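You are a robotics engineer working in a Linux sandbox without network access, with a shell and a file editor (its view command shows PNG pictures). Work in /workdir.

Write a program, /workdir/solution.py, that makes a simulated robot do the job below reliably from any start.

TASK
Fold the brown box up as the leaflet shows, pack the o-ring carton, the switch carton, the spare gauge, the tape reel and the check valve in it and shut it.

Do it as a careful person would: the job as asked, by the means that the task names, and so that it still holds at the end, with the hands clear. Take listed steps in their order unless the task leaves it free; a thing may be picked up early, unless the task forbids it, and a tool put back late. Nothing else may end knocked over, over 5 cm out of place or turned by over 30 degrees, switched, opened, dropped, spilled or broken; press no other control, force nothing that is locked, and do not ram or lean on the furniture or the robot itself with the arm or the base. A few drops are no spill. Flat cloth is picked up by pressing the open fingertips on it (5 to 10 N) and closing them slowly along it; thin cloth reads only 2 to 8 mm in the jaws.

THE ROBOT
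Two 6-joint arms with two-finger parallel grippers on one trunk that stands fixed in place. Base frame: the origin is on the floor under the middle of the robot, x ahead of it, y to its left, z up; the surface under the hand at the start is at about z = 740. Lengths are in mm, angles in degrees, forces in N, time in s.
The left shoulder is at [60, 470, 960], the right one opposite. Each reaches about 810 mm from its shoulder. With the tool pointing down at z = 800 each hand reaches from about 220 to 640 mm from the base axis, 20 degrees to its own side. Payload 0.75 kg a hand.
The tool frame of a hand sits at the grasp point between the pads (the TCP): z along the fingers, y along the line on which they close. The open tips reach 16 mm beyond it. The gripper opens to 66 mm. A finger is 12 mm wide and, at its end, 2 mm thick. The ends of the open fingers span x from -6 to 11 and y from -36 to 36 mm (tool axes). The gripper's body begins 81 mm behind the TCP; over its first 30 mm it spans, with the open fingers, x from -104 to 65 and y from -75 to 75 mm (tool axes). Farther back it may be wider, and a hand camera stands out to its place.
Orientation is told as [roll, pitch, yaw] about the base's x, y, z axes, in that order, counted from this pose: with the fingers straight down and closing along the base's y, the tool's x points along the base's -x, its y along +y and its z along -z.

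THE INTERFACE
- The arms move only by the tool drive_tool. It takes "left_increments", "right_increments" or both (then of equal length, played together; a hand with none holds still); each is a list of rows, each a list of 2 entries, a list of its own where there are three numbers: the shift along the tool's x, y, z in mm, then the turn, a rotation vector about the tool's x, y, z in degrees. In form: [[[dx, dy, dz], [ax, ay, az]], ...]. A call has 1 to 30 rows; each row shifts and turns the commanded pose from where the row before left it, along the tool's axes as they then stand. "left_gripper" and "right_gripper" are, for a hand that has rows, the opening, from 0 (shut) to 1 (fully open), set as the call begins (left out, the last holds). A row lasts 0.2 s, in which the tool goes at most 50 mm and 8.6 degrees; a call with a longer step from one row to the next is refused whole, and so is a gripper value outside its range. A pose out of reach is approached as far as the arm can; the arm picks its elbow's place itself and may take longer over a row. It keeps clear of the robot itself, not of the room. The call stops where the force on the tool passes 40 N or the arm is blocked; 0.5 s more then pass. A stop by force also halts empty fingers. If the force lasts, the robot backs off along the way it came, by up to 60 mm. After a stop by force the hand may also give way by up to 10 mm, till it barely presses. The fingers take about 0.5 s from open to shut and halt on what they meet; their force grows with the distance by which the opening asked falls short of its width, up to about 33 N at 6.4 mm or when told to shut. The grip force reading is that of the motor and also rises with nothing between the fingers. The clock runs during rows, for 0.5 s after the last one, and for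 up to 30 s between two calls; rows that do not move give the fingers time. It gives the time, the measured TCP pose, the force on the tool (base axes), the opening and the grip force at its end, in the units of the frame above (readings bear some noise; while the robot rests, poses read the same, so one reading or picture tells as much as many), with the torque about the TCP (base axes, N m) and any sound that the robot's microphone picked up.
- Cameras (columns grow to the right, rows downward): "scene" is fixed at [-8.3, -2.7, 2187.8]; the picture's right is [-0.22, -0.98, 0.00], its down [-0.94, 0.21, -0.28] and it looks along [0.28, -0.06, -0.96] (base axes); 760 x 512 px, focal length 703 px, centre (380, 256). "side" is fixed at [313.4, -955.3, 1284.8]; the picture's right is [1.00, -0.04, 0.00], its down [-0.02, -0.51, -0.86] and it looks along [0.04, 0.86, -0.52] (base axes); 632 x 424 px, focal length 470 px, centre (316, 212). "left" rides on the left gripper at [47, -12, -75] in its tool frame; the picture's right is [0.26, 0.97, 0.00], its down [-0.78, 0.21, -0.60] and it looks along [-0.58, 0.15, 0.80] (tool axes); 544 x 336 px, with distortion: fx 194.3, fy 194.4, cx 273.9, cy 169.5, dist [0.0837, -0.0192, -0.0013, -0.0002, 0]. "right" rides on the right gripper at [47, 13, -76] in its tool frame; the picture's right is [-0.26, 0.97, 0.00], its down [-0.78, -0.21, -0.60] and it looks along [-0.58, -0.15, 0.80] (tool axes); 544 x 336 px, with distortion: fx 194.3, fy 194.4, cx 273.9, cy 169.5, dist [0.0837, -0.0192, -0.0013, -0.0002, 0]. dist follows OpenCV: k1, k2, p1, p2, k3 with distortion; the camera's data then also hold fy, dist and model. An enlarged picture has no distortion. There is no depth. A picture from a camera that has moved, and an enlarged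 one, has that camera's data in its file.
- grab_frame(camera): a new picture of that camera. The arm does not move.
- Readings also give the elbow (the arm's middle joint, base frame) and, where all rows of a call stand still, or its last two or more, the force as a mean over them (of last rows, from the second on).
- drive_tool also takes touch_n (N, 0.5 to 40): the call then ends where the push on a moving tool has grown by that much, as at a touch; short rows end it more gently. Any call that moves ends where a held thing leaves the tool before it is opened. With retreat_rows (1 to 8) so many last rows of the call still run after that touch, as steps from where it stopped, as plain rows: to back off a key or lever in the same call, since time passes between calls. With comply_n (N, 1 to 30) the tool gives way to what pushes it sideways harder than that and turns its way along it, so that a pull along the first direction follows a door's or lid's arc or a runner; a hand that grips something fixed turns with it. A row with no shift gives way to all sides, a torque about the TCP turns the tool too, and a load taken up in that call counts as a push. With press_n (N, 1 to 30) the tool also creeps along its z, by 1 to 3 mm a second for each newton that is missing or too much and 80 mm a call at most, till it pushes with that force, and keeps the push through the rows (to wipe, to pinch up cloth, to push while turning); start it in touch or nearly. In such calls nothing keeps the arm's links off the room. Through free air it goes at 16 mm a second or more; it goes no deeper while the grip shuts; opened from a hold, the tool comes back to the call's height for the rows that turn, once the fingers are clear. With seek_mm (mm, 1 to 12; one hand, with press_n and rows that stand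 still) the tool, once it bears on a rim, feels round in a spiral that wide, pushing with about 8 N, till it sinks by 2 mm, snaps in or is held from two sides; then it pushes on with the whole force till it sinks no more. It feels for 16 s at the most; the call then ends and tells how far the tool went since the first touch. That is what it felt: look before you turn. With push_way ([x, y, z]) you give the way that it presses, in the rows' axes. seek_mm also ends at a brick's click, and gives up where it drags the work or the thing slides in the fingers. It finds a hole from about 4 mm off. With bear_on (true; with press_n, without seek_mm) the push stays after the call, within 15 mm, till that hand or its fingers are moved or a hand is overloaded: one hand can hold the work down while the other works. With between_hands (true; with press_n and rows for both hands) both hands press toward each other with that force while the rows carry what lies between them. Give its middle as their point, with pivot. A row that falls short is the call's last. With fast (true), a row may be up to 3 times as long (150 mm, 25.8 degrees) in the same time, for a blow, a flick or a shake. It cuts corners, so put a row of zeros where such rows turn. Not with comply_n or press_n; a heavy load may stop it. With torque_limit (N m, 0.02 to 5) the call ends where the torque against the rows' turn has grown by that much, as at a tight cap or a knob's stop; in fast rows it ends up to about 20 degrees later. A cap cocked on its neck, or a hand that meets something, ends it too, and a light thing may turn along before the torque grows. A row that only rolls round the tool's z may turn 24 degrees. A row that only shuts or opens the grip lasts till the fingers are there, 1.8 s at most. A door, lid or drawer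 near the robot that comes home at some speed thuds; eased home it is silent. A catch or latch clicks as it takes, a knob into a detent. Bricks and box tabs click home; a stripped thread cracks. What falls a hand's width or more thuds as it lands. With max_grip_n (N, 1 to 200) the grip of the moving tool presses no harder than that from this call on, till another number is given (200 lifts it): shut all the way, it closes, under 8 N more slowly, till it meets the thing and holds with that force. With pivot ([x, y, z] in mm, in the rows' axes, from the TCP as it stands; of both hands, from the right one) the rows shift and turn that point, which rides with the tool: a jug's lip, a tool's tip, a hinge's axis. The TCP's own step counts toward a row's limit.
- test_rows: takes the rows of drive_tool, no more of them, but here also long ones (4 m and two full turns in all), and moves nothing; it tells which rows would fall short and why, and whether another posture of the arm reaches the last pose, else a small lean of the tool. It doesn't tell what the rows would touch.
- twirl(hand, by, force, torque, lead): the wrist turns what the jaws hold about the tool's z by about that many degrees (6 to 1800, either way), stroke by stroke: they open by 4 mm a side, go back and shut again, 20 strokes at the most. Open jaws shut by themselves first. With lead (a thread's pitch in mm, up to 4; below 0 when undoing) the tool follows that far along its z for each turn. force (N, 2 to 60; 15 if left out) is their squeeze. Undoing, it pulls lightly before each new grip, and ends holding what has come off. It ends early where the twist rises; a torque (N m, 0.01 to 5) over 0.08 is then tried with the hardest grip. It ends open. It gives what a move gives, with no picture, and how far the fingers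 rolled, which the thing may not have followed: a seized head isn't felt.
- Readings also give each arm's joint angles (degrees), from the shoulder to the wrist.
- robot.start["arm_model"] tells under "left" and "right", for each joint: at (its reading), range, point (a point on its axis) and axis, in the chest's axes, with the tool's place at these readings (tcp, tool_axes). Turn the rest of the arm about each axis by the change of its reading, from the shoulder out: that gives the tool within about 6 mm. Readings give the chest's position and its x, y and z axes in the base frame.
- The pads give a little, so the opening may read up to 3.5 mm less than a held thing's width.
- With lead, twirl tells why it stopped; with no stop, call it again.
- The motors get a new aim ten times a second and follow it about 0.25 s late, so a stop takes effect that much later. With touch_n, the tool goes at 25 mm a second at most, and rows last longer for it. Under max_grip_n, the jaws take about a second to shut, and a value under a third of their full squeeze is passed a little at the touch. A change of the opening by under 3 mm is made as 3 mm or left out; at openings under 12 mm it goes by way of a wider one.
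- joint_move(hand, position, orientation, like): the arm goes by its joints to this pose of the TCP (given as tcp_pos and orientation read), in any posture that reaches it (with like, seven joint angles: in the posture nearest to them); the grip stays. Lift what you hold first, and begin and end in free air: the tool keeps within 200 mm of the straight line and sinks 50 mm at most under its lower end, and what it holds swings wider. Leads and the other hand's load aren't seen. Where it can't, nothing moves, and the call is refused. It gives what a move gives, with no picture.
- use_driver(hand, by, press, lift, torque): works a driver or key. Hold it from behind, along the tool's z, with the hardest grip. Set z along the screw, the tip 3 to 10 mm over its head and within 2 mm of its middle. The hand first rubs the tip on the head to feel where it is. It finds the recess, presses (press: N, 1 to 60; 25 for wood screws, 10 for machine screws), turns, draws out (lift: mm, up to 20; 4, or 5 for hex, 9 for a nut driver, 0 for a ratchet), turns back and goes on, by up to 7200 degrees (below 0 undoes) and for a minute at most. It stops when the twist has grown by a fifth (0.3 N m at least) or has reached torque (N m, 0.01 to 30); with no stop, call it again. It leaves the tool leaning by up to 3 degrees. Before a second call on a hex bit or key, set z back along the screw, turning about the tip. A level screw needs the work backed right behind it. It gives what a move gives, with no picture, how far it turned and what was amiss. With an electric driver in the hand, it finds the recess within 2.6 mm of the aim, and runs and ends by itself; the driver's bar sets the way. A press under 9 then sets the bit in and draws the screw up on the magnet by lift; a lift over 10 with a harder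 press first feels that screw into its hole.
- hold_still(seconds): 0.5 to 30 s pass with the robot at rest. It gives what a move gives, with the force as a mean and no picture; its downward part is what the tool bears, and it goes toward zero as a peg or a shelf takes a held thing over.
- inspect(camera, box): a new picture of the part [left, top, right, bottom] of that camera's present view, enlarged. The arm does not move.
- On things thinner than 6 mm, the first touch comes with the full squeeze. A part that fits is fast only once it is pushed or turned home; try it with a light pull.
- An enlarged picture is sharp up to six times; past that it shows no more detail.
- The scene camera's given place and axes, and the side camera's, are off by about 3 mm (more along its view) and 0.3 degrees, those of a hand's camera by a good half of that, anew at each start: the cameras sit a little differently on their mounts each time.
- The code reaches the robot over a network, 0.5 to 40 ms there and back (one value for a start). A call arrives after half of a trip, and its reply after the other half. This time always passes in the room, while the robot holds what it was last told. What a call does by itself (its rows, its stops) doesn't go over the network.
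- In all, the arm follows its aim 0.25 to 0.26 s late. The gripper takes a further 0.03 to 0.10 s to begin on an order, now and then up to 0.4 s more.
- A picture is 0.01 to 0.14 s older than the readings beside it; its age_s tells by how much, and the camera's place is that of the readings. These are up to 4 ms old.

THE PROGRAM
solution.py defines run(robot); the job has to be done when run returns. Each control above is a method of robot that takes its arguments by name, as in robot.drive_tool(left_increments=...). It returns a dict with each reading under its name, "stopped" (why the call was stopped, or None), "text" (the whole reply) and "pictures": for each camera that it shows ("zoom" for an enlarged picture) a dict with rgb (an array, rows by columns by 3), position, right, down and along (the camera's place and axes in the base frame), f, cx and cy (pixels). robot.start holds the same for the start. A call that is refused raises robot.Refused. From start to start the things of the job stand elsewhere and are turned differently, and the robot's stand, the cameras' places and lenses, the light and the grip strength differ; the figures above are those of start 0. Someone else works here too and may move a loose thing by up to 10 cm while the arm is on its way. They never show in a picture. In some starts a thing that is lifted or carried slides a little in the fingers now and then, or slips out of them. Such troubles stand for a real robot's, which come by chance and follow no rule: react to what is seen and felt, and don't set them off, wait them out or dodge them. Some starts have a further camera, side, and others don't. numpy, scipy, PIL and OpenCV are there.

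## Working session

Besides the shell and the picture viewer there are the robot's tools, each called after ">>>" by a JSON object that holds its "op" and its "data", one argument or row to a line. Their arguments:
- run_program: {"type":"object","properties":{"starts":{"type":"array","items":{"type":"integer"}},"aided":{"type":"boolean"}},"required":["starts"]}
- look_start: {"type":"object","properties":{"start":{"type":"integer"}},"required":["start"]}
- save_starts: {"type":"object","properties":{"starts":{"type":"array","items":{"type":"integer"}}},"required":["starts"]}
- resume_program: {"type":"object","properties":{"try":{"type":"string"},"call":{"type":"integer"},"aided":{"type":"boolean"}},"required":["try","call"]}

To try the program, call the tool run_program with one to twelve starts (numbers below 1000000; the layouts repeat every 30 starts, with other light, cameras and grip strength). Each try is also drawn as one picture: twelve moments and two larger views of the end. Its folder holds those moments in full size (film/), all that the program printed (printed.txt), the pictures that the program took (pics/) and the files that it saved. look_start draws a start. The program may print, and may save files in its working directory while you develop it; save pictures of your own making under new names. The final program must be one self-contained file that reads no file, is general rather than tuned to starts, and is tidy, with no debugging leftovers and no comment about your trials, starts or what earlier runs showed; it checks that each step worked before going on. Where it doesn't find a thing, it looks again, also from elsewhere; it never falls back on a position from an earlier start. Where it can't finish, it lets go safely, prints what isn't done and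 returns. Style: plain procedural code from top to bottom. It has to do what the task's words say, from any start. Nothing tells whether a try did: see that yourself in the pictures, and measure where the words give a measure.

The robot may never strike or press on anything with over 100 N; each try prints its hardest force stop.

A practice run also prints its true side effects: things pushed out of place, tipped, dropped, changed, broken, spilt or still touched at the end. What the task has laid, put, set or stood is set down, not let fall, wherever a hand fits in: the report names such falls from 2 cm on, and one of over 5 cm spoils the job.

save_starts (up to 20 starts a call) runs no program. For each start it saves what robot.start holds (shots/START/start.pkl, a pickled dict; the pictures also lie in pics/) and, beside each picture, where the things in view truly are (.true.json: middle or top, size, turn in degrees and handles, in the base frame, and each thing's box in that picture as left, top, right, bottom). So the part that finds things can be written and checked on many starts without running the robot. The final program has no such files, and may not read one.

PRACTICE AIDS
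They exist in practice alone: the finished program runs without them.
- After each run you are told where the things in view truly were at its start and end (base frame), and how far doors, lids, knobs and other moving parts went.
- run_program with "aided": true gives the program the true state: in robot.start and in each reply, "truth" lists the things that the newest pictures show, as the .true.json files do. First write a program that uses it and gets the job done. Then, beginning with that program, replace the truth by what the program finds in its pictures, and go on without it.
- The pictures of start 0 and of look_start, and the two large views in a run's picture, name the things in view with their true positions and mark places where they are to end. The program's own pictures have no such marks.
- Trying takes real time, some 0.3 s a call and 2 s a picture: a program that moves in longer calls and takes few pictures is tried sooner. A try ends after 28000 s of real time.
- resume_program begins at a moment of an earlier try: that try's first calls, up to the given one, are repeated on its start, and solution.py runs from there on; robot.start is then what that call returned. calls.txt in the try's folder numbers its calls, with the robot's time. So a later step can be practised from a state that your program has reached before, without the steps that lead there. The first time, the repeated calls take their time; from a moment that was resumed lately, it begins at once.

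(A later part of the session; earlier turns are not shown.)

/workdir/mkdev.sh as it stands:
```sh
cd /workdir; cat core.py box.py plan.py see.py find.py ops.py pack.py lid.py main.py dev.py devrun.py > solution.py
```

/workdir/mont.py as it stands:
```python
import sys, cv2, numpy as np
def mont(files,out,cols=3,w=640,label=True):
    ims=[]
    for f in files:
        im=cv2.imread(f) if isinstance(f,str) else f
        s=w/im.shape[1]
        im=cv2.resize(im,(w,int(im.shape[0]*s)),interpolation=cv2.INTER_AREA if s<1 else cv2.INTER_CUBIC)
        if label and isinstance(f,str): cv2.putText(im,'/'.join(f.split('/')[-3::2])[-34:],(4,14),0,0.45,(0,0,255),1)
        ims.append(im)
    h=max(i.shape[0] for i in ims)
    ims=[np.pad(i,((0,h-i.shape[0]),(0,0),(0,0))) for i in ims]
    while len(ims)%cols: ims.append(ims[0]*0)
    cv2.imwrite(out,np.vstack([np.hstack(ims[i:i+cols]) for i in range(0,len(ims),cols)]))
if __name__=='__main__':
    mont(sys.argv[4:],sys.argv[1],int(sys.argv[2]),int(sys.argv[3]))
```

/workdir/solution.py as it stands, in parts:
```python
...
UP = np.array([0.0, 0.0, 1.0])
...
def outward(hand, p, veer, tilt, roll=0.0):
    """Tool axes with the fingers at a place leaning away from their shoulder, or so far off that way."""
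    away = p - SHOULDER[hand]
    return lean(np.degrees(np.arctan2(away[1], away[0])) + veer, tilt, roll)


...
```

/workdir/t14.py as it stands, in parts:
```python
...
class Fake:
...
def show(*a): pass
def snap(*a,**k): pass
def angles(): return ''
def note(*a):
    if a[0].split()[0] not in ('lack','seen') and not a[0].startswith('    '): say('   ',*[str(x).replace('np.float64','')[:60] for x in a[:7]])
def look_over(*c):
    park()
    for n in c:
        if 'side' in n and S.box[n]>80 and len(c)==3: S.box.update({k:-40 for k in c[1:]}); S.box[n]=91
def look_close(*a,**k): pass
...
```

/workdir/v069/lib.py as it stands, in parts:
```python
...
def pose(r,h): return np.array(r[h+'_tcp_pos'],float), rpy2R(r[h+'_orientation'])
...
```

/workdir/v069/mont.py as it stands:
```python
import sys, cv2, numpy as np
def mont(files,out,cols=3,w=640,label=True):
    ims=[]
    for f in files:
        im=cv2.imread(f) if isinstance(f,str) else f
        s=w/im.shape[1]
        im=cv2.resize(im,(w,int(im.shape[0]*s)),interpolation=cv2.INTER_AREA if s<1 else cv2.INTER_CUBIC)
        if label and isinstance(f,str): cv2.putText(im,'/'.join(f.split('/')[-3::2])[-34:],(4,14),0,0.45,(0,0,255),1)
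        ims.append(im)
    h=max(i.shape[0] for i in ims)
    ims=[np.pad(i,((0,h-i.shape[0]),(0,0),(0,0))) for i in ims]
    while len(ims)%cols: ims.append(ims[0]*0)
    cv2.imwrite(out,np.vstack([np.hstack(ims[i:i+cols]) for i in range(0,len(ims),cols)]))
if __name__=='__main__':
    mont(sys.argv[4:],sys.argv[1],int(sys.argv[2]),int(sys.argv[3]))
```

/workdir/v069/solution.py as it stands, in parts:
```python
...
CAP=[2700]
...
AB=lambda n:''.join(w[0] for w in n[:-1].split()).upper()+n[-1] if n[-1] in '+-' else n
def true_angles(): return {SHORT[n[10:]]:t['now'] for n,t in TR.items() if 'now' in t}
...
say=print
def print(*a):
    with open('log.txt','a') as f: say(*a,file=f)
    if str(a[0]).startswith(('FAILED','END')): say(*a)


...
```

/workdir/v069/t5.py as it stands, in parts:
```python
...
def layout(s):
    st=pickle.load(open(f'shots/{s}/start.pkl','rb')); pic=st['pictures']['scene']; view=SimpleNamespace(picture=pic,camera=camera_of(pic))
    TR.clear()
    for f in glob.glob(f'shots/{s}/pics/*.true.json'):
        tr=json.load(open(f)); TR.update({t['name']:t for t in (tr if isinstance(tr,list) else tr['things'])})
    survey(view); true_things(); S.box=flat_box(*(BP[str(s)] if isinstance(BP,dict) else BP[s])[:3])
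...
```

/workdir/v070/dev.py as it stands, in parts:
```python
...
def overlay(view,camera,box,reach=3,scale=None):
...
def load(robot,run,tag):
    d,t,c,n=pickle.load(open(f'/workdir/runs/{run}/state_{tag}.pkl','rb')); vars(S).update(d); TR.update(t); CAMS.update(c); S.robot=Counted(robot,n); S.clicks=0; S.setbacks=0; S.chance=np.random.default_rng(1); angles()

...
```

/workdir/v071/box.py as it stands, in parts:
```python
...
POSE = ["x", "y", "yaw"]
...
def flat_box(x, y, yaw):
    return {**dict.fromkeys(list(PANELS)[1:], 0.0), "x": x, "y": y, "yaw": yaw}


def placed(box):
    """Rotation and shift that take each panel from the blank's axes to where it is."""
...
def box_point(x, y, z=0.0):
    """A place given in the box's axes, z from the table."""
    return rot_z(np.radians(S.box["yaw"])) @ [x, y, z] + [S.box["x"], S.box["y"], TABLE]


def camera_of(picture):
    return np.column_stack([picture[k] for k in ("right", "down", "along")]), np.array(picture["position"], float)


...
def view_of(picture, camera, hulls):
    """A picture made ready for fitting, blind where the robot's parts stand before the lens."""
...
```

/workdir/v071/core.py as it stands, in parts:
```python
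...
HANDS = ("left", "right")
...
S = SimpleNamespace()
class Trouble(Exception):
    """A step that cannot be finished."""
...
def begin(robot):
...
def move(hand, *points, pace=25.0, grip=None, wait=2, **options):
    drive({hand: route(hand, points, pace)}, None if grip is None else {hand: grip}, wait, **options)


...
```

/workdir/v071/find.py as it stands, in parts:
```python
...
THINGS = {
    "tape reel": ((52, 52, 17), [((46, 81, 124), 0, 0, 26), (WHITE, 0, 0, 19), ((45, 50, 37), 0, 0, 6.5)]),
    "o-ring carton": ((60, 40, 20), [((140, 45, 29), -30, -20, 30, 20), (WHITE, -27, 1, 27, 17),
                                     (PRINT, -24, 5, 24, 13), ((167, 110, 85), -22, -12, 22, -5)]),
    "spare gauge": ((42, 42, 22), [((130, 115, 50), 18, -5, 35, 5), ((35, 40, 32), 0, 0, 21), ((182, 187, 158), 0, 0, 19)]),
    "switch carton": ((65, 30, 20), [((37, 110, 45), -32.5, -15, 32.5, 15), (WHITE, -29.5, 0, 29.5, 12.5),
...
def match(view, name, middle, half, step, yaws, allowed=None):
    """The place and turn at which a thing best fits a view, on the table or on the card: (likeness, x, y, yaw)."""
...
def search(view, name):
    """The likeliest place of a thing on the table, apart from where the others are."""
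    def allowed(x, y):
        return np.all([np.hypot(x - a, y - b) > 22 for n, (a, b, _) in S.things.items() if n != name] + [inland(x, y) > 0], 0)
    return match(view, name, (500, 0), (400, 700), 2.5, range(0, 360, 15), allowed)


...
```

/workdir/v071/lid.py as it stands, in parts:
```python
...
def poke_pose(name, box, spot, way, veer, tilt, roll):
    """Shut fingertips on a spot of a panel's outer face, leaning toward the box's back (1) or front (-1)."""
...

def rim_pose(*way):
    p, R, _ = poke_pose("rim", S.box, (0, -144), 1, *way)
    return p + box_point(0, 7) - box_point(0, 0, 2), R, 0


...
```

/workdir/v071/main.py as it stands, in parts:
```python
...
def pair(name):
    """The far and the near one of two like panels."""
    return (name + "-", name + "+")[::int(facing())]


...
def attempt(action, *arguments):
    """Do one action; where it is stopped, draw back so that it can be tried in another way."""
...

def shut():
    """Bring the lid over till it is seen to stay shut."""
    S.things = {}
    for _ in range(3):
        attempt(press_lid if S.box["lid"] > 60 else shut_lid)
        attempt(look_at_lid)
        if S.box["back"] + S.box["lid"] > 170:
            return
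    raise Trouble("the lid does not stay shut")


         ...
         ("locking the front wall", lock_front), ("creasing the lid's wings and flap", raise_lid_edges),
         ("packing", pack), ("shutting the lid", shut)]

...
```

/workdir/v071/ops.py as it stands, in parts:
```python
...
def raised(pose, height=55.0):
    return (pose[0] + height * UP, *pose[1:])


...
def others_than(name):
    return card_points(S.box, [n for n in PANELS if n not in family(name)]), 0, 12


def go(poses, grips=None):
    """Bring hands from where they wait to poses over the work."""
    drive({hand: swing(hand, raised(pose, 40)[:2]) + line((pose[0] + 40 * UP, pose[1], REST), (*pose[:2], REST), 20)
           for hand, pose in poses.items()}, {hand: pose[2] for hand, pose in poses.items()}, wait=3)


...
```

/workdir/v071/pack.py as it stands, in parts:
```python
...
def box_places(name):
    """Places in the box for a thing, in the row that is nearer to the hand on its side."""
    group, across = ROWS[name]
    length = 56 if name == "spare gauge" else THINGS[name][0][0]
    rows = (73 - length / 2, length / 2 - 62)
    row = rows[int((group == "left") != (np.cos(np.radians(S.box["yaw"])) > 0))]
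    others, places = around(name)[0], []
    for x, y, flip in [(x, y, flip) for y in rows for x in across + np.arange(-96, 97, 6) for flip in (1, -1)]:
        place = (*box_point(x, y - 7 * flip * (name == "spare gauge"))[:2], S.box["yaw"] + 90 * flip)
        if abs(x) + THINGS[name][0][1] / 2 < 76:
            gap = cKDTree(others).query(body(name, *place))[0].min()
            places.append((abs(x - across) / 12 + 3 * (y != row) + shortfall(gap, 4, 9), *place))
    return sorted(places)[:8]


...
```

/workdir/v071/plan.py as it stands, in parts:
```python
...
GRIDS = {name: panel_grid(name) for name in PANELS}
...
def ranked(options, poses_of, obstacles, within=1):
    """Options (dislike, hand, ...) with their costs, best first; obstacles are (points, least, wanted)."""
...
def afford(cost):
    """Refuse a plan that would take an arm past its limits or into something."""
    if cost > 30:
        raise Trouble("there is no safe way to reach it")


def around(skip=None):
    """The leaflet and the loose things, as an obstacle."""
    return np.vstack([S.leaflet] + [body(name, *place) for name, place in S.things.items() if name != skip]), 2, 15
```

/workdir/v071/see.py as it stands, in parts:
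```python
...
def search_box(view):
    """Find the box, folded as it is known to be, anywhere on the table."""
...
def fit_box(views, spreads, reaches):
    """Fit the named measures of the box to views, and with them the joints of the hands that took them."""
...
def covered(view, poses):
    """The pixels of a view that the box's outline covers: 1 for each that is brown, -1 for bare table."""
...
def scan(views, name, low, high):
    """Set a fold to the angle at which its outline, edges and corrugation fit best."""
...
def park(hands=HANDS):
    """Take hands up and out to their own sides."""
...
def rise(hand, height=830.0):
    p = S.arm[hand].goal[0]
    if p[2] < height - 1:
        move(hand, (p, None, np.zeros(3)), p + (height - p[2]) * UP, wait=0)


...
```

View /workdir/v/a.png

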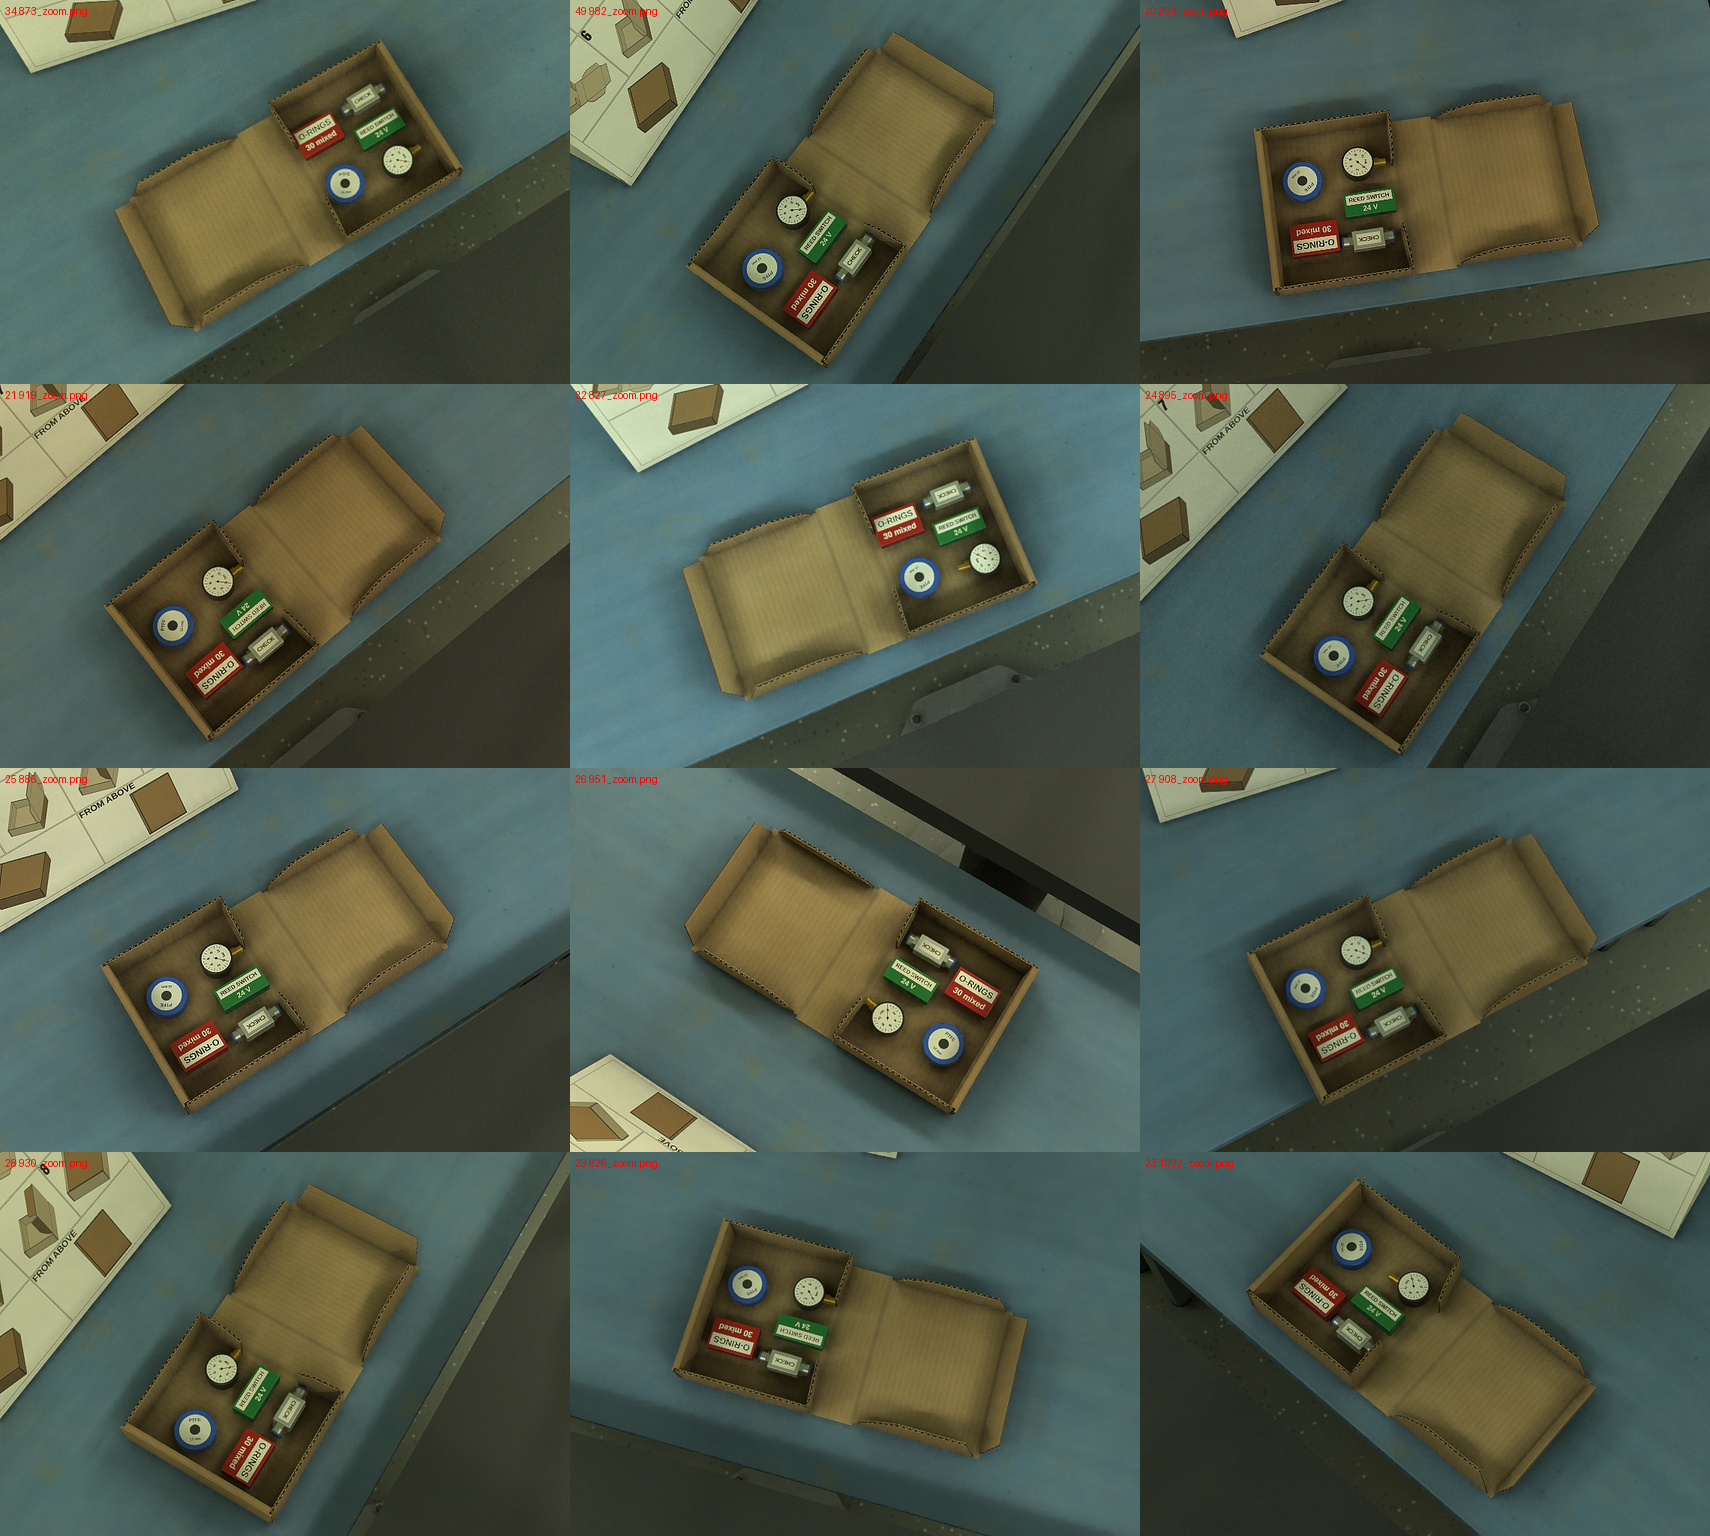

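```bash
cd /workdir; sed -n 1,127p see.py; sed -n 30,42p ops.py; sed -n 215,236p box.py; for d in runs/070_start*; do echo $d $(grep -h "saved s5" $d/log.txt) $(grep -h "done packing" $d/log.txt | cut -c1-200); done; cat t14.py | head -60
```

```text
def opening(hand):
    return S.reply[hand + "_gripper_width"]


def note_mounts(start):
    """Each hand camera's pose in its tool's axes."""
    S.mount, S.slip = {}, {hand: np.zeros(3) for hand in HANDS}
    for hand in HANDS:
        (p, R), (axes, eye) = forward(hand, read_joints(hand))[:2], camera_of(start["pictures"][hand])
        S.mount[hand] = (R.T @ axes, R.T @ (eye - p))


def hand_view(hand):
    """A view from a hand's camera, with the joint angles at which it was taken."""
    reply = S.robot.grab_frame(camera=hand)
    heard(reply)
    picture = reply["pictures"][hand]
    axes, eye = camera_of(picture)
    R = Rotation.from_matrix(axes @ S.mount[hand][0].T).as_matrix()
    p = eye - R @ S.mount[hand][1]
    q = inverse(hand, p, R)[0]
    hulls = hand_hulls(*true_pose(hand, q), opening(hand))[:2] + arm_hulls(other(hand))
    view = view_of(picture, hand_camera(hand, q + S.offset[hand]), hulls)
    view.hand, view.q = hand, q
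    return view


def hand_camera(hand, q):
    p, R = forward(hand, q)[:2]
    return R @ S.mount[hand][0], p + R @ (S.mount[hand][1] + S.slip[hand])


def scene_view(centre=None, half=0.0):
    """A view from the overhead camera: all of it, or enlarged about a place."""
    if centre is None:
        reply = S.robot.grab_frame(camera="scene")
        S.scene = picture = reply["pictures"]["scene"]
    else:
        corners = project(S.scene, shifted(camera_of(S.scene), S.scene_error),
                          centre + half * np.array([[1, 0, 0], [0, 1, 0], [-1, 0, 0], [0, -1, 0]]))
        middle, radius = corners.mean(0), np.linalg.norm(corners - corners.mean(0), axis=1).max()
        limit = np.array(S.scene["rgb"].shape[1::-1])
        box = np.concatenate([np.clip(middle - radius, 0, limit - 20), np.clip(middle + radius, 20, limit)])
        reply = S.robot.inspect(camera="scene", box=box.astype(int).tolist())
        picture = reply["pictures"]["zoom"]
    heard(reply)
    view = view_of(picture, shifted(camera_of(picture), S.scene_error), arm_hulls("left") + arm_hulls("right"))
    view.hand = None
    return view


def search_box(view):
    """Find the box, folded as it is known to be, anywhere on the table."""
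    score, xs, ys = from_above(view, view.brown, TABLE, 4.0)
    score, best = np.pad(score, 100), (-np.inf,)
    for yaw in range(0, 360, 3):
        shape = np.zeros((201, 201), np.uint8)
        for name, (R, t) in placed({**S.box, "x": 0, "y": 0, "yaw": yaw}).items():
            corners = np.array(PANELS[name][3]) @ R[:2, :2].T + t[:2]
            cv2.fillConvexPoly(shape, np.round(corners[:, ::-1] / 4 + 100).astype(np.int32), 1)
        pattern = 2.0 * shape - cv2.dilate(shape, np.ones((9, 9)))
        _, value, _, (column, row) = cv2.minMaxLoc(cv2.matchTemplate(score, pattern.astype(np.float32), cv2.TM_CCORR))
        best = max(best, (value / abs(pattern).sum(), xs[row], ys[column], yaw))
    S.box.update(x=best[1], y=best[2], yaw=best[3])
    return best[0] > 0.5


def correct(hand, change):
    """Take a hand's joints to be off by so much more."""
    arm = S.arm[hand]
    loaded = inverse(hand, *arm.goal[:2])[0] + change
    S.offset[hand] = S.offset[hand] + change
    arm.goal = (*forward(hand, loaded)[:2], arm.goal[2])


def fit_box(views, spreads, reaches):
    """Fit the named measures of the box to views, and with them the joints of the hands that took them."""
    names, before = list(spreads), dict(S.box)

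    def model(numbers):
        box = {**before, **{name: before[name] + change for name, change in zip(names, numbers)}}
        return box, [hand_camera(view.hand, view.q + S.offset[view.hand] + slack) if view.hand else shifted(view.camera, slack)
                     for view, slack in zip(views, numbers[len(names):].reshape(-1, 6))]
    slack = [[0.15, 0.3, 0.3, 0.6, 0.6, 0.6] if view.hand else [0.01, 0.01, 0.01, 0.2, 0.2, 0.2] for view in views]
    numbers, _, agree = fit(views, model, [*spreads.values(), *np.ravel(slack)], reaches)
    S.box = model(numbers)[0]
    seen(views, model(numbers)[1], numbers[len(names):], agree)
    for view, slack in zip(views, numbers[len(names):].reshape(-1, 6)):
        if view.hand:
            correct(view.hand, slack)
    return agree


def covered(view, poses):
    """The pixels of a view that the box's outline covers: 1 for each that is brown, -1 for bare table."""
    shape = np.zeros(view.brown.shape, np.uint8)
    for name, (R, t) in poses.items():
        corners = np.array(PANELS[name][3], float) @ R[:, :2].T + t
        if ((corners - view.camera[1]) @ view.camera[0][:, 2]).min() > 15:
            cv2.fillConvexPoly(shape, np.round(project(view.picture, view.camera, corners) * 8).astype(np.int32), 1, shift=3)
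    return view.brown[shape > 0]


def outlined(view, poses):
    """How much more card than table the box's outline covers, in squares of 4 mm."""
    pixel = np.linalg.norm(view.camera[1] - box_point(0, 0)) / view.picture["f"]
    return covered(view, poses).sum() * pixel**2 / 16


def in_place(view):
    """Whether a view shows card, not bare table, where the box should be."""
    inside = covered(view, placed(S.box))
    note("   close %.2f %.2f" % ((inside < 0).sum() / max(1, len(inside)), 1 - (inside > 0).sum() / max(1, (view.brown > 0).sum())))
    return (inside < 0).sum() < 0.12 * len(inside)


def flutes(view, poses, name):
    """How many mm of a panel's outer edge show the corrugation's light and dark pattern where they should."""
    if name[:-1] not in FLUTED:
        return 0.0
    (x, y0, y1), (R, t) = FLUTED[name[:-1]], poses[name]
    grid = np.stack(np.meshgrid(x if name[-1] == "+" else -x, np.arange(y0, y1, 0.5), (-0.8, 0, 0.8)), -1)[:, 0]
    pixels = project(view.picture, view.camera, grid.reshape(-1, 3) @ R.T + t).reshape(-1, 3, 2).astype(np.float32)
    shade = np.log(cv2.remap(view.picture["rgb"][..., 0], pixels, None, cv2.INTER_LINEAR, borderMode=cv2.BORDER_REPLICATE) + 10.0)
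    ripple = np.median(abs(shade - cv2.blur(shade, (1, 15))), 0).mean()
    return [((slant / 45) ** 2 + (shift / 90) ** 2, hand, shift, slant, flip)
            for hand in HANDS for shift in shifts for slant in range(-35, 36, 7) for flip in (1, -1)]


def others_than(name):
    return card_points(S.box, [n for n in PANELS if n not in family(name)]), 0, 12


def go(poses, grips=None):
    """Bring hands from where they wait to poses over the work."""
    drive({hand: swing(hand, raised(pose, 40)[:2]) + line((pose[0] + 40 * UP, pose[1], REST), (*pose[:2], REST), 20)
           for hand, pose in poses.items()}, {hand: pose[2] for hand, pose in poses.items()}, wait=3)



def view_of(picture, camera, hulls):
    """A picture made ready for fitting, blind where the robot's parts stand before the lens."""
    card = cardness(picture["rgb"])
    blind = np.zeros(card.shape, np.uint8)
    for corners in hulls:
        k = np.linspace(0, 1, 6)[:, None, None, None]
        points = (k * corners[:, None] + (1 - k) * corners[None]).reshape(-1, 3)
        points = points[(points - camera[1]) @ camera[0][:, 2] > 15]
        if len(points) > 2:
            pixels = np.clip(project(picture, camera, points), -3000, 4000)
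            cv2.fillConvexPoly(blind, cv2.convexHull(pixels.astype(np.int32)), 1)
    dark = picture["rgb"].max(2) < 0.55 * np.percentile(picture["rgb"].max(2), 75)
    card[cv2.dilate(cv2.dilate(blind, np.ones((11, 11))) & dark, np.ones((5, 5))) > 0] = np.nan
    red, green, blue = cv2.split(cv2.GaussianBlur(picture["rgb"].astype(np.float32), (0, 0), 1.0))
    brown = ((red > 1.4 * blue) & (green > 0.65 * red) & (red > 0.95 * green)).astype(np.float32) - (blue > 1.05 * red)
    return SimpleNamespace(picture=picture, camera=camera, card=card, brown=brown * ~np.isnan(card))


def shifted(camera, numbers):
    """A camera turned about its own place (degrees, base axes) and shifted."""
runs/070_start0 == saved s5 at call 966 #### done packing t=2085 real 3732 W+=99 BE+=94 S+=90 front=90 FE+=90 rim=94 flap=70 inner=85 FE-=90 S-=90 BE-=94 W-=90
runs/070_start32 == saved s5 at call 835 #### done packing t=1800 real 3364 W-=90 S+=91 flap=70 BE-=94 BE+=94 FE+=90 front=90 rim=91 inner=88 FE-=90 S-=90 W+=94
runs/070_start34
runs/070_start35 == saved s5 at call 786 #### done packing t=1681 real 3187 inner=90 rim=89 BE-=94 front=90 S-=89 FE-=90 FE+=90 W-=98 flap=72 W+=93 BE+=93 S+=89
runs/070_start36 == saved s5 at call 942 #### done packing t=2054 real 3692 W+=95 flap=72 S+=90 BE+=94 W-=91 FE+=90 BE-=94 inner=97 rim=82 front=90 FE-=90 S-=90
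runs/070_start37 == saved s5 at call 875 #### done packing t=1888 real 3470 FE-=90 rim=86 inner=93 front=90 S-=90 BE-=93 W-=97 FE+=90 flap=71 W+=93 BE+=93 S+=90
runs/070_start38 == saved s5 at call 873 #### done packing t=1866 real 3545 front=90 rim=93 inner=86 FE-=90 W+=93 FE+=90 BE+=93 S-=91 flap=67 S+=90 BE-=93 W-=92
runs/070_start40 == saved s5 at call 784 #### done packing t=1713 real 3344 W-=92 flap=70 front=90 S+=90 FE+=90 rim=94 inner=85 FE-=90 BE+=94 S-=90 BE-=94 W+=98
runs/070_start41 == saved s5 at call 1028 #### done packing t=2157 real 3842 FE+=90 S+=90 BE+=93 W+=98 front=90 rim=92 inner=88 flap=72 FE-=90 S-=90 W-=94 BE-=93
runs/070_start44 == saved s5 at call 865 #### done packing t=1870 real 3511 W+=94 BE+=95 flap=65 FE+=90 front=90 S+=90 rim=85 inner=94 FE-=90 S-=90 BE-=93 W-=90
runs/070_start46 == saved s5 at call 870 #### done packing t=1846 real 3413 FE+=90 front=90 rim=94 S+=90 inner=85 W+=98 BE+=93 flap=70 FE-=90 S-=90 BE-=93 W-=92
runs/070_start49
exec(open('/workdir/t5.py').read().split("if __name__")[0])
import sys
class Fake:
    Refused=KeyError
    def __init__(s,start):
        s.start=start; s.r={k:v for k,v in start.items() if k not in('pictures','truth')}; s.r['text']=''; s.r['stopped']=None; s.cmd={}; s.t=0; s.minw=0
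    def put(s,h,p,R):
        s.cmd[h]=(p,R); q=inverse(h,p+R@TIP,R)[0]; p,R=forward(h,q+sag_and_play(q)[0])[:2]
        s.r[h+'_tcp_pos']=p-R@TIP; s.r[h+'_orientation']=Rotation.from_matrix(R@DOWN).as_euler('xyz',degrees=True); s.r[h+'_contact_force']=[0,0,20]
    def joint_move(s,hand,position,orientation):
        s.put(hand,np.array(position),Rotation.from_euler('xyz',orientation,degrees=True).as_matrix()@DOWN); s.r['time_s']+=.8; return dict(s.r)
    def drive_tool(s,**a):
        for h in HANDS:
            if h+'_increments' in a:
                p,R=s.cmd[h]; rows=a[h+'_increments']; assert 0<len(rows)<=30
                for d,w in rows:
                    if np.linalg.norm(d)>50 or np.linalg.norm(w)>8.6: say('LONG ROW',h,np.linalg.norm(d),np.linalg.norm(w),sys._getframe(2).f_code.co_name,sys._getframe(3).f_code.co_name)
                    p=p+R@d; R=R@turn(w,1)
                s.put(h,p,R); n=len(rows)
            if h+'_gripper' in a:
                assert h+'_increments' in a and 0<=a[h+'_gripper']<=1, a[h+'_gripper']
                fn=[sys._getframe(k).f_code.co_name for k in (2,3,4)]
                s.r[h+'_gripper_width']=max(66*a[h+'_gripper'],55 if 'pinch' in fn or 'pull_free' in fn else 3 if 'lift_lid' in fn else THINGS[sys._getframe(4).f_locals['name']][0][1] if fn[2]=='carry' else 8 if 'seat_tabs' in fn else 0)
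        s.r['time_s']+=.5+.2*n; return dict(s.r,text='heard: click, click' if 'seat_tabs' in [sys._getframe(k).f_code.co_name for k in (2,3,4)] else '')
def heard(r): pass
def show(*a): pass
def snap(*a,**k): pass
def angles(): return ''
def note(*a):
    if a[0].split()[0] not in ('lack','seen') and not a[0].startswith('    '): say('   ',*[str(x).replace('np.float64','')[:60] for x in a[:7]])
def look_over(*c):
    park()
    for n in c:
        if 'side' in n and S.box[n]>80 and len(c)==3: S.box.update({k:-40 for k in c[1:]}); S.box[n]=91
def look_close(*a,**k): pass
def find_things(): park()
def hand_view(h): return None
def in_place(v): return True
def scene_view(*a): return None
FL=[(90.,93.),(86.,78.),(51.,54.)]*9
def fit_lid(v): S.box.update(zip(('back','lid'),FL.pop()))
def refine(v,name,found,half): return (.9,*found[1:])
for st in map(int,sys.argv[1:]):
    start=pickle.load(open(f'shots/{st}/start.pkl','rb')); begin(Fake(start)); layout(st); park(); say('=====',st)
    for what,step in STEPS[1:]:
        t0=time.time(); step(); say('##',what,round(S.reply['time_s']),'cpu',round(time.time()-t0))
```

```bash
cd /workdir; python3 - <<'E'
s=open('pack.py').read()
s=s.replace('length = 56 if name == "spare gauge" else THINGS[name][0][0]','length = 70 if name == "spare gauge" else THINGS[name][0][0]')
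s=s.replace('place = (*box_point(x, y - 7 * flip * (name == "spare gauge"))[:2], S.box["yaw"] + 90 * flip)','place = (*box_point(x, y)[:2], S.box["yaw"] + 90 * flip)')
open('pack.py','w').write(s)
s=open('lid.py').read()
s=s.replace('''def rim_pose(*way):''','''def nudge_ear(name, far):
    """Push a back ear in again with a fingertip, so far, till the back wall has room to rise behind it."""
    def poses(hand, *way):
        path = [poke_pose(name, {**S.box, name: angle}, spot, -1, *way) for angle in np.linspace(first, far, 8)]
        return [raised(path[0])] + path
    spot, first = (np.sign(GRIDS[name][0, 0]) * 134, 129), S.box[name] - 25
    options = [((veer / 40) ** 2 + ((tilt - 35) / 30) ** 2, hand, veer, tilt, roll) for hand in HANDS
               for veer in (-30, -15, 0, 15, 30) for tilt in (25, 35, 45) for roll in (0, 90, 180, -90)]
    cost, (hand, *way) = ranked(options, poses, [around(), others_than(name)])[0]
    note("nudge", name, round(cost, 2), hand, way)
    afford(cost)
    go({hand: poses(hand, *way)[0]})
    look_close(hand)
    path = [pose[:2] for pose in poses(hand, *way)[1:]]
    move(hand, *path, pace=6, wait=3)
    snap("nudged", 150, hand, True)
    move(hand, *path[::-1], pace=10, wait=0)
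    rise(hand)


def rim_pose(*way):''')
open('lid.py','w').write(s)
s=open('main.py').read()
s=s.replace('''def shut():''','''def square_ears():
    """See that the back ears still stand square after the packing, and push in any that overhangs the back wall."""
    for tries in range(5):
        look_over(*pair("back ear"))
        astray = [name for name in pair("back ear") if S.box[name] < 86 - 2 * tries]
        if not astray:
            return
        for name in astray:
            attempt(nudge_ear, name, 104 + 5 * tries)
            park()
    raise Trouble("a back ear overhangs the back wall")


def shut():''')
s=s.replace('("packing", pack), ("shutting the lid", shut)]','("packing", pack), ("squaring the back ears", square_ears), ("shutting the lid", shut)]')
open('main.py','w').write(s)
E
cat > t36.py <<'E'
exec(open('/workdir/tools.py').read())
import re,os,sys
from PIL import Image
def seen(*a,**k): pass
def pic(f):
    d=json.load(open(f[:-4]+'.json')); d=d.get('camera',d) if isinstance(d.get('camera'),dict) else d
    d['rgb']=np.array(Image.open(f).convert('RGB')); return d
ims=[]
for k in map(int,sys.argv[1:]):
    d=f'runs/071_start{k}'
    t=float(re.search(r'(\d+) s: shut_lid',open(d+'/printed.txt').read()).group(1))
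    calls=[l.split() for l in open(d+'/calls.txt') if re.match(r'\d',l)]
    looks=[c for c in calls if c[3] in('inspect','grab_frame')]
    pics=sorted([f for f in os.listdir(d+'/pics') if f.endswith('png') and not f.startswith('000')],key=lambda f:int(f.split('_')[0]))
    f=[p for p,c in zip(pics,looks) if float(c[1])<=t+0.6 and 'zoom' in p][-1]
    P=pic(d+'/pics/'+f); v=view_of(P,camera_of(P),[]); v.hand=None
    S.box={**flat_box(0,0,0),**dict.fromkeys(['side+','side-','front','rim','inner','front ear+','front ear-'],90.),'back ear+':93.,'back ear-':93.,'wing+':93.,'wing-':93.,'flap':69.}
    search_box(v); fit_box([v],{'x':10,'y':10,'yaw':4},(24,16,10,6,3)); fit_box([v],{'x':10,'y':10,'yaw':4},(10,6,3))
    names=['back ear+','back ear-']
    for n in names: scan([v],n,-70,126)
    fit_box([v],{'x':2,'y':2,'yaw':1,**dict.fromkeys(names,.5)},(4,3,2))
    say(k,[round(S.box[n],1) for n in POSE+names],flush=True)
    cv2.imwrite(f'v/ear{k}.png',overlay(v,v.camera,S.box)[...,::-1])
E
nproc; for g in "34 49 20" "21 22 24" "25 26 27" "28 29 23"; do python3 t36.py $g & done; wait; python3 t14.py 8 | tail -14
```

```text
2
34 [np.float64(380.1), np.float64(-42.3), np.float64(-0.1), np.float64(92.0), np.float64(92.0)]
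25 [np.float64(379.9), np.float64(40.0), np.float64(180.0), np.float64(93.9), np.float64(93.9)]
28 [np.float64(385.3), np.float64(-194.6), np.float64(0.6), np.float64(92.0), np.float64(92.0)]
21 [np.float64(374.4), np.float64(47.8), np.float64(181.5), np.float64(92.0), np.float64(92.0)]
49 [np.float64(379.8), np.float64(38.8), np.float64(180.8), np.float64(91.9), np.float64(90.0)]
26 [np.float64(376.5), np.float64(24.0), np.float64(180.2), np.float64(92.0), np.float64(92.0)]
22 [np.float64(386.8), np.float64(-26.4), np.float64(-1.1), np.float64(92.0), np.float64(92.0)]
29 [np.float64(379.6), np.float64(39.6), np.float64(180.0), np.float64(92.0), np.float64(90.0)]
20 [np.float64(380.9), np.float64(-187.1), np.float64(-0.5), np.float64(92.0), np.float64(92.0)]
27 [np.float64(380.1), np.float64(44.6), np.float64(179.8), np.float64(94.0), np.float64(94.0)]
24 [np.float64(382.4), np.float64(27.6), np.float64(179.7), np.float64(90.0), np.float64(88.0)]
23 [np.float64(379.2), np.float64(-190.4), np.float64(1.8), np.float64(124.0), np.float64(-2.1)]
1536 s: carry check valve
    carry check valve 0.58 right (0, 0, 0, 0) [ 320.  -29. -270.]
## packing 1575 cpu 3
## squaring the back ears 1575 cpu 0
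1575 s: shut_lid
    lid 0.06 [0, 50, 180] [0, 57, 0]
    lift 0.83 right [0, 0, 14, 1]
1670 s: look_at_lid
1693 s: shut_lid
    lid 0.0 [0, 50, 0] [0, 57, 0]
1760 s: look_at_lid
1783 s: press_lid
1796 s: look_at_lid
## shutting the lid 1817 cpu 2
```

```bash
cd /workdir; python3 - <<'E'
s=open('t36.py').read()
s=s.replace("search_box(v); fit_box","""search_box(v)
    def q():
        a=fit_box([v],{'x':10,'y':10,'yaw':4},(24,16,10,6,3)); return round(covered(v,placed(S.box)).mean(),3),sum(a.values())
    keep=dict(S.box); say(k,'found',q())
    if k in (20,28,23): S.box={**keep,'x':380,'y':38,'yaw':180}; say(k,'right',q())
    fit_box""").replace("round(S.box[n],1)","round(float(S.box[n]),1)")
open('t36.py','w').write(s)
E
for g in "20 28" "23 24"; do python3 t36.py $g & done; wait; python3 mont.py v/a.png 2 760 v/ear23.png v/ear24.png
cat > t37.py <<'E'
exec(open('/workdir/t14.py').read().split("for st in map")[0])
for st in map(int,sys.argv[1:]):
    start=pickle.load(open(f'shots/{st}/start.pkl','rb')); begin(Fake(start)); layout(st); park(); say('=====',st)
    S.things={}
    for yaw,y in ((180,40),(0,-35)):
      for x in (372,410):
        for name in ('back ear+','back ear-'):
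            S.box={**flat_box(x,y,yaw),**dict.fromkeys(['side+','side-','front','rim','inner','front ear+','front ear-'],90.),'back ear+':93.,'back ear-':93.,'wing+':93.,'wing-':93.,'flap':69.}
            S.box[name]=72.; t=S.reply['time_s']; nudge_ear(name,104); park(); say(yaw,x,round(S.reply['time_s']-t))
E
python3 t37.py 8
```

```text
20 found (np.float32(0.807), 70)
20 right (np.float32(0.864), 138)
20 [382.6, 42.1, 181.0, 92.0, 90.0]
23 found (np.float32(0.788), 79)
23 right (np.float32(0.858), 161)
23 [372.0, 34.2, 180.8, 94.1, 76.0]
28 found (np.float32(0.778), 99)
28 right (np.float32(0.844), 181)
28 [383.9, 28.5, 180.5, 96.0, 96.0]
24 found (np.float32(0.841), 95)
24 [382.2, 27.6, 179.7, 90.0, 88.0]
===== 8
    nudge back ear+ 0.01 right [0, 35, 180]
180 372 23
    nudge back ear- 0.0 right [0, 35, 90]
180 372 20
    nudge back ear+ 0.0 right [0, 35, 180]
180 410 23
    nudge back ear- 0.0 right [0, 35, 90]
180 410 20
    nudge back ear+ 0.0 left [0, 35, 180]
0 372 23
    nudge back ear- 0.01 left [0, 35, 180]
0 372 23
    nudge back ear+ 0.0 left [0, 35, 180]
0 410 24
    nudge back ear- 0.0 left [0, 35, 180]
0 410 23
```

View /workdir/v/a.png

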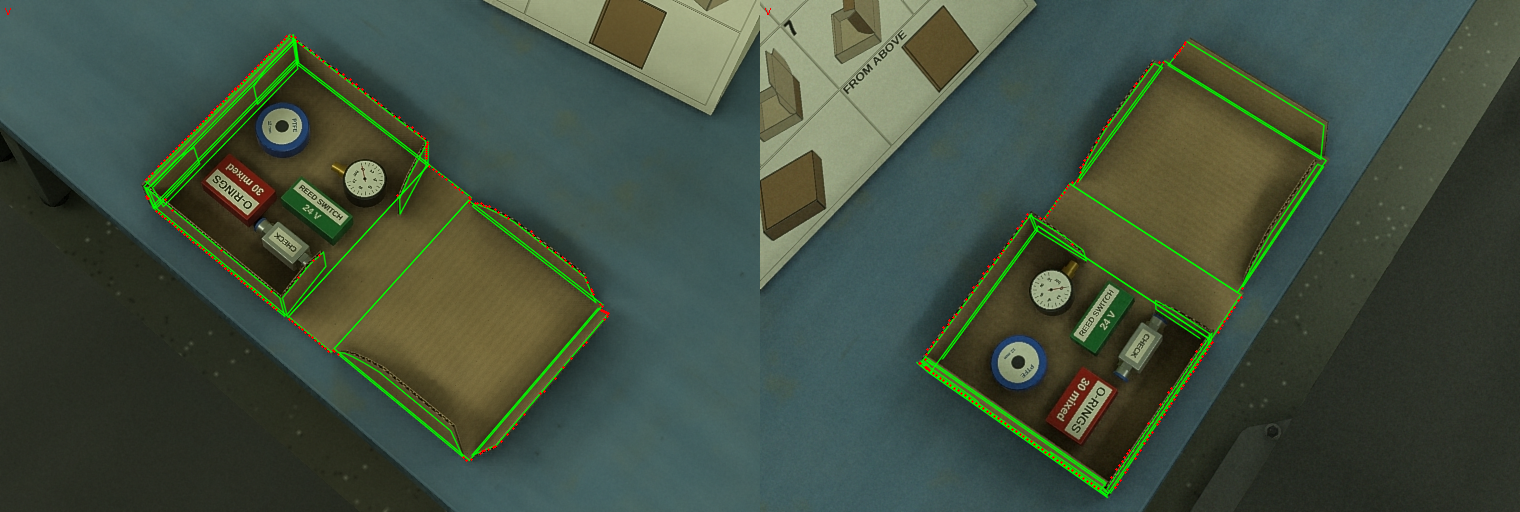

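```bash
cd /workdir; cp devrun.py devrun_070.py; cat > devrun.py <<'E'


def shove(name, to):
    sx=np.sign(GRIDS[name][0,0])
    def poses(hand,roll):
        out=[]
        for a in np.linspace(114,to,8):
            R,t=placed({**S.box,name:a})[name]; p=R@[sx*142,129,3.5]+t
            out.append((p,outward(hand,p,0,0,roll),0))
        return [raised(out[0])]+out
    cost,(hand,roll)=ranked([(0,h,r) for h in HANDS for r in (0,90,-90,180)],poses,[])[0]
    go({hand:poses(hand,roll)[0]})
    move(hand,*[p[:2] for p in poses(hand,roll)[1:]],pace=6,wait=3); snap('shoved',150,hand,True)
    move(hand,S.arm[hand].goal[0]+30*UP,pace=8,wait=5); show(hand,'after shove')
    park()


def run(robot):
    import traceback
    load(robot,'070_start40','s5'); CAP[0]=4000
    try:
        far,near=pair('back ear')
        square_ears(); print('ears',S.box[far],S.box[near],angles())
        for name,to in ((far,65),(near,45),(far,30)):
            print('=== shove',name,to); shove(name,to)
            square_ears(); print('ears',S.box[far],S.box[near],{k:v for k,v in true_angles().items() if 'back ear' in k})
        shut()
        print('END',' '.join('%s=%.0f'%(AB(n),a) for n,a in true_angles().items() if abs(a)>1))
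    except Exception:
        print('FAILED',traceback.format_exc(limit=-4))
E
sh mkdev.sh; python3 -c "import ast;ast.parse(open('solution.py').read())"
cat > t38.py <<'E'
exec(open('/workdir/t14.py').read().split("for st in map")[0])
exec(open('/workdir/devrun.py').read())
start=pickle.load(open(f'shots/10/start.pkl','rb')); begin(Fake(start)); layout(10); park()
d,t,c,n=pickle.load(open('runs/070_start40/state_s5.pkl','rb')); S.box=d['box']; S.things=d['things']; say(n,S.box, sorted(d))
for name,to in (('back ear-',65),('back ear+',45)):
    shove(name,to); S.box[name]=75; nudge_ear(name,104); park(); S.box[name]=93
say('ok')
E
python3 t38.py; sed -n 780,787p runs/070_start40/calls.txt
```

```text
784 {'side+': 90.0, 'side-': 90.0, 'front ear+': 90.0, 'front ear-': 90.0, 'back ear+': np.float64(94.0457646442025), 'back ear-': np.float64(94.04051266999464), 'front': 90.0, 'rim': 90.0, 'inner': 90.0, 'back': 0.0, 'lid': 0.0, 'wing+': np.float64(98.32069232698532), 'wing-': np.float64(91.5658204111414), 'flap': np.float64(68.17935652910593), 'x': np.float64(381.5716883089431), 'y': np.float64(31.475252709110624), 'yaw': np.float64(179.99110122896676)} ['arm', 'box', 'chance', 'clicks', 'leaflet', 'mount', 'offset', 'reply', 'scene', 'scene_error', 'setbacks', 'slip', 'table', 'things']
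    nudge back ear- 0.29 right [0, 35, 180]
    nudge back ear+ 0.08 right [0, 35, 180]
ok
780 1705.8 s drive_tool
781 1712.1 s drive_tool
782 1712.9 s joint_move
783 1712.9 s inspect
784 1713.2 s grab_frame
785 1720.3 s drive_tool
786 1721.2 s drive_tool
787 1721.2 s grab_frame
```

>>> {"op": "resume_program", "data": {
  "try": "070_start40",
  "call": 784,
  "aided": true
}}

```text
start 40: the program ran to its end; ended at 1963 s after 91 calls; force stops 0; side effects: none; picture: runs/072_start40/film.png
truly, at the start (base frame, mm): brown box middle [409.0, 97.0, 741.0], turned 158.0 degrees; o-ring carton middle [422.0, 409.0, 750.0], turned 166.0 degrees; brown box inside top [408.0, 96.0, 743.0], turned 158.0 degrees; switch carton middle [339.0, -378.0, 750.0], turned 143.0 degrees; spare gauge middle [522.0, -504.0, 751.0], turned 81.0 degrees; tape reel middle [548.0, 375.0, 748.0], turned 102.0 degrees; check valve middle [592.0, -276.0, 750.0], turned 27.0 degrees; brown box left lid wing middle [432.0, -155.0, 741.0], turned to 0.0 degrees (shut 90.0, open 0.0); brown box lid flap middle [285.0, -203.0, 741.0], turned to 0.0 degrees (shut 90.0, open 0.0); brown box lid middle [325.0, -108.0, 741.0], turned to -0.0 degrees (shut 90.0, open 0.0); brown box front wall middle [452.0, 202.0, 741.0], turned to -0.0 degrees (shut 90.0, open 0.0); brown box right side middle [290.0, 146.0, 741.0], turned to 0.0 degrees (shut 90.0, open 0.0); brown box right front ear middle [333.0, 250.0, 741.0], turned to -0.0 degrees (shut 90.0, open 0.0); brown box wall top middle [463.0, 230.0, 741.0], turned to -0.0 degrees (shut 90.0, open 0.0); brown box inner wall middle [474.0, 257.0, 741.0], turned to -0.0 degrees (shut 90.0, open 0.0); brown box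 back wall middle [366.0, -8.0, 741.0], turned to -0.0 degrees (shut 90.0, open 0.0)
truly, at the end (base frame, mm): brown box middle [381.0, 37.0, 741.0], turned -179.0 degrees; o-ring carton middle [346.0, 69.0, 753.0], turned 90.0 degrees; brown box inside top [381.0, 35.0, 743.0], turned -179.0 degrees; switch carton middle [376.0, -7.0, 753.0], turned -90.0 degrees; spare gauge middle [435.0, 13.0, 754.0], turned 8.0 degrees; tape reel middle [416.0, 73.0, 751.0], turned -168.0 degrees; check valve middle [327.0, 1.0, 753.0], turned 92.0 degrees; brown box lid flap middle [384.0, -274.0, 762.0], turned to 69.5 degrees (shut 90.0, open 0.0)
truly, parts that move: brown box left lid wing turns from 90 (shut) to 0 (open) degrees: 0 at the start, 0 to 172 on the way, 92.2 at the end; brown box lid flap turns from 90 (shut) to 0 (open) degrees: 0 at the start, 0 to 127.4 on the way, 69.5 at the end; brown box lid turns from 90 (shut) to 0 (open) degrees: -0 at the start, -0.1 to 0.8 on the way, -0 at the end; brown box front wall turns from 90 (shut) to 0 (open) degrees: -0 at the start, -0.2 to 90.7 on the way, 89.5 at the end; brown box right side turns from 90 (shut) to 0 (open) degrees: 0 at the start, 0 to 160.8 on the way, 89.9 at the end; brown box right front ear turns from 90 (shut) to 0 (open) degrees: -0 at the start, -77.4 to 172 on the way, 89.6 at the end; brown box wall top turns from 90 (shut) to 0 (open) degrees: -0 at the start, -0.4 to 97.1 on the way, 94.3 at the end; brown box inner wall turns from 90 (shut) to 0 (open) degrees: -0 at the start, -0 to 109.5 on the way, 84.9 at the end
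FAILED Traceback (most recent call last):
  File "solution.py", line 2315, in run
    square_ears(); print('ears',S.box[far],S.box[near],{k:v for k,v in true_angles().items() if 'back ear' in k})
    ~~~~~~~~~~~^^
  File "solution.py", line 2128, in square_ears
    raise Trouble("a back ear overhangs the back wall")
<run_path>.Trouble: a back ear overhangs the back wall
```

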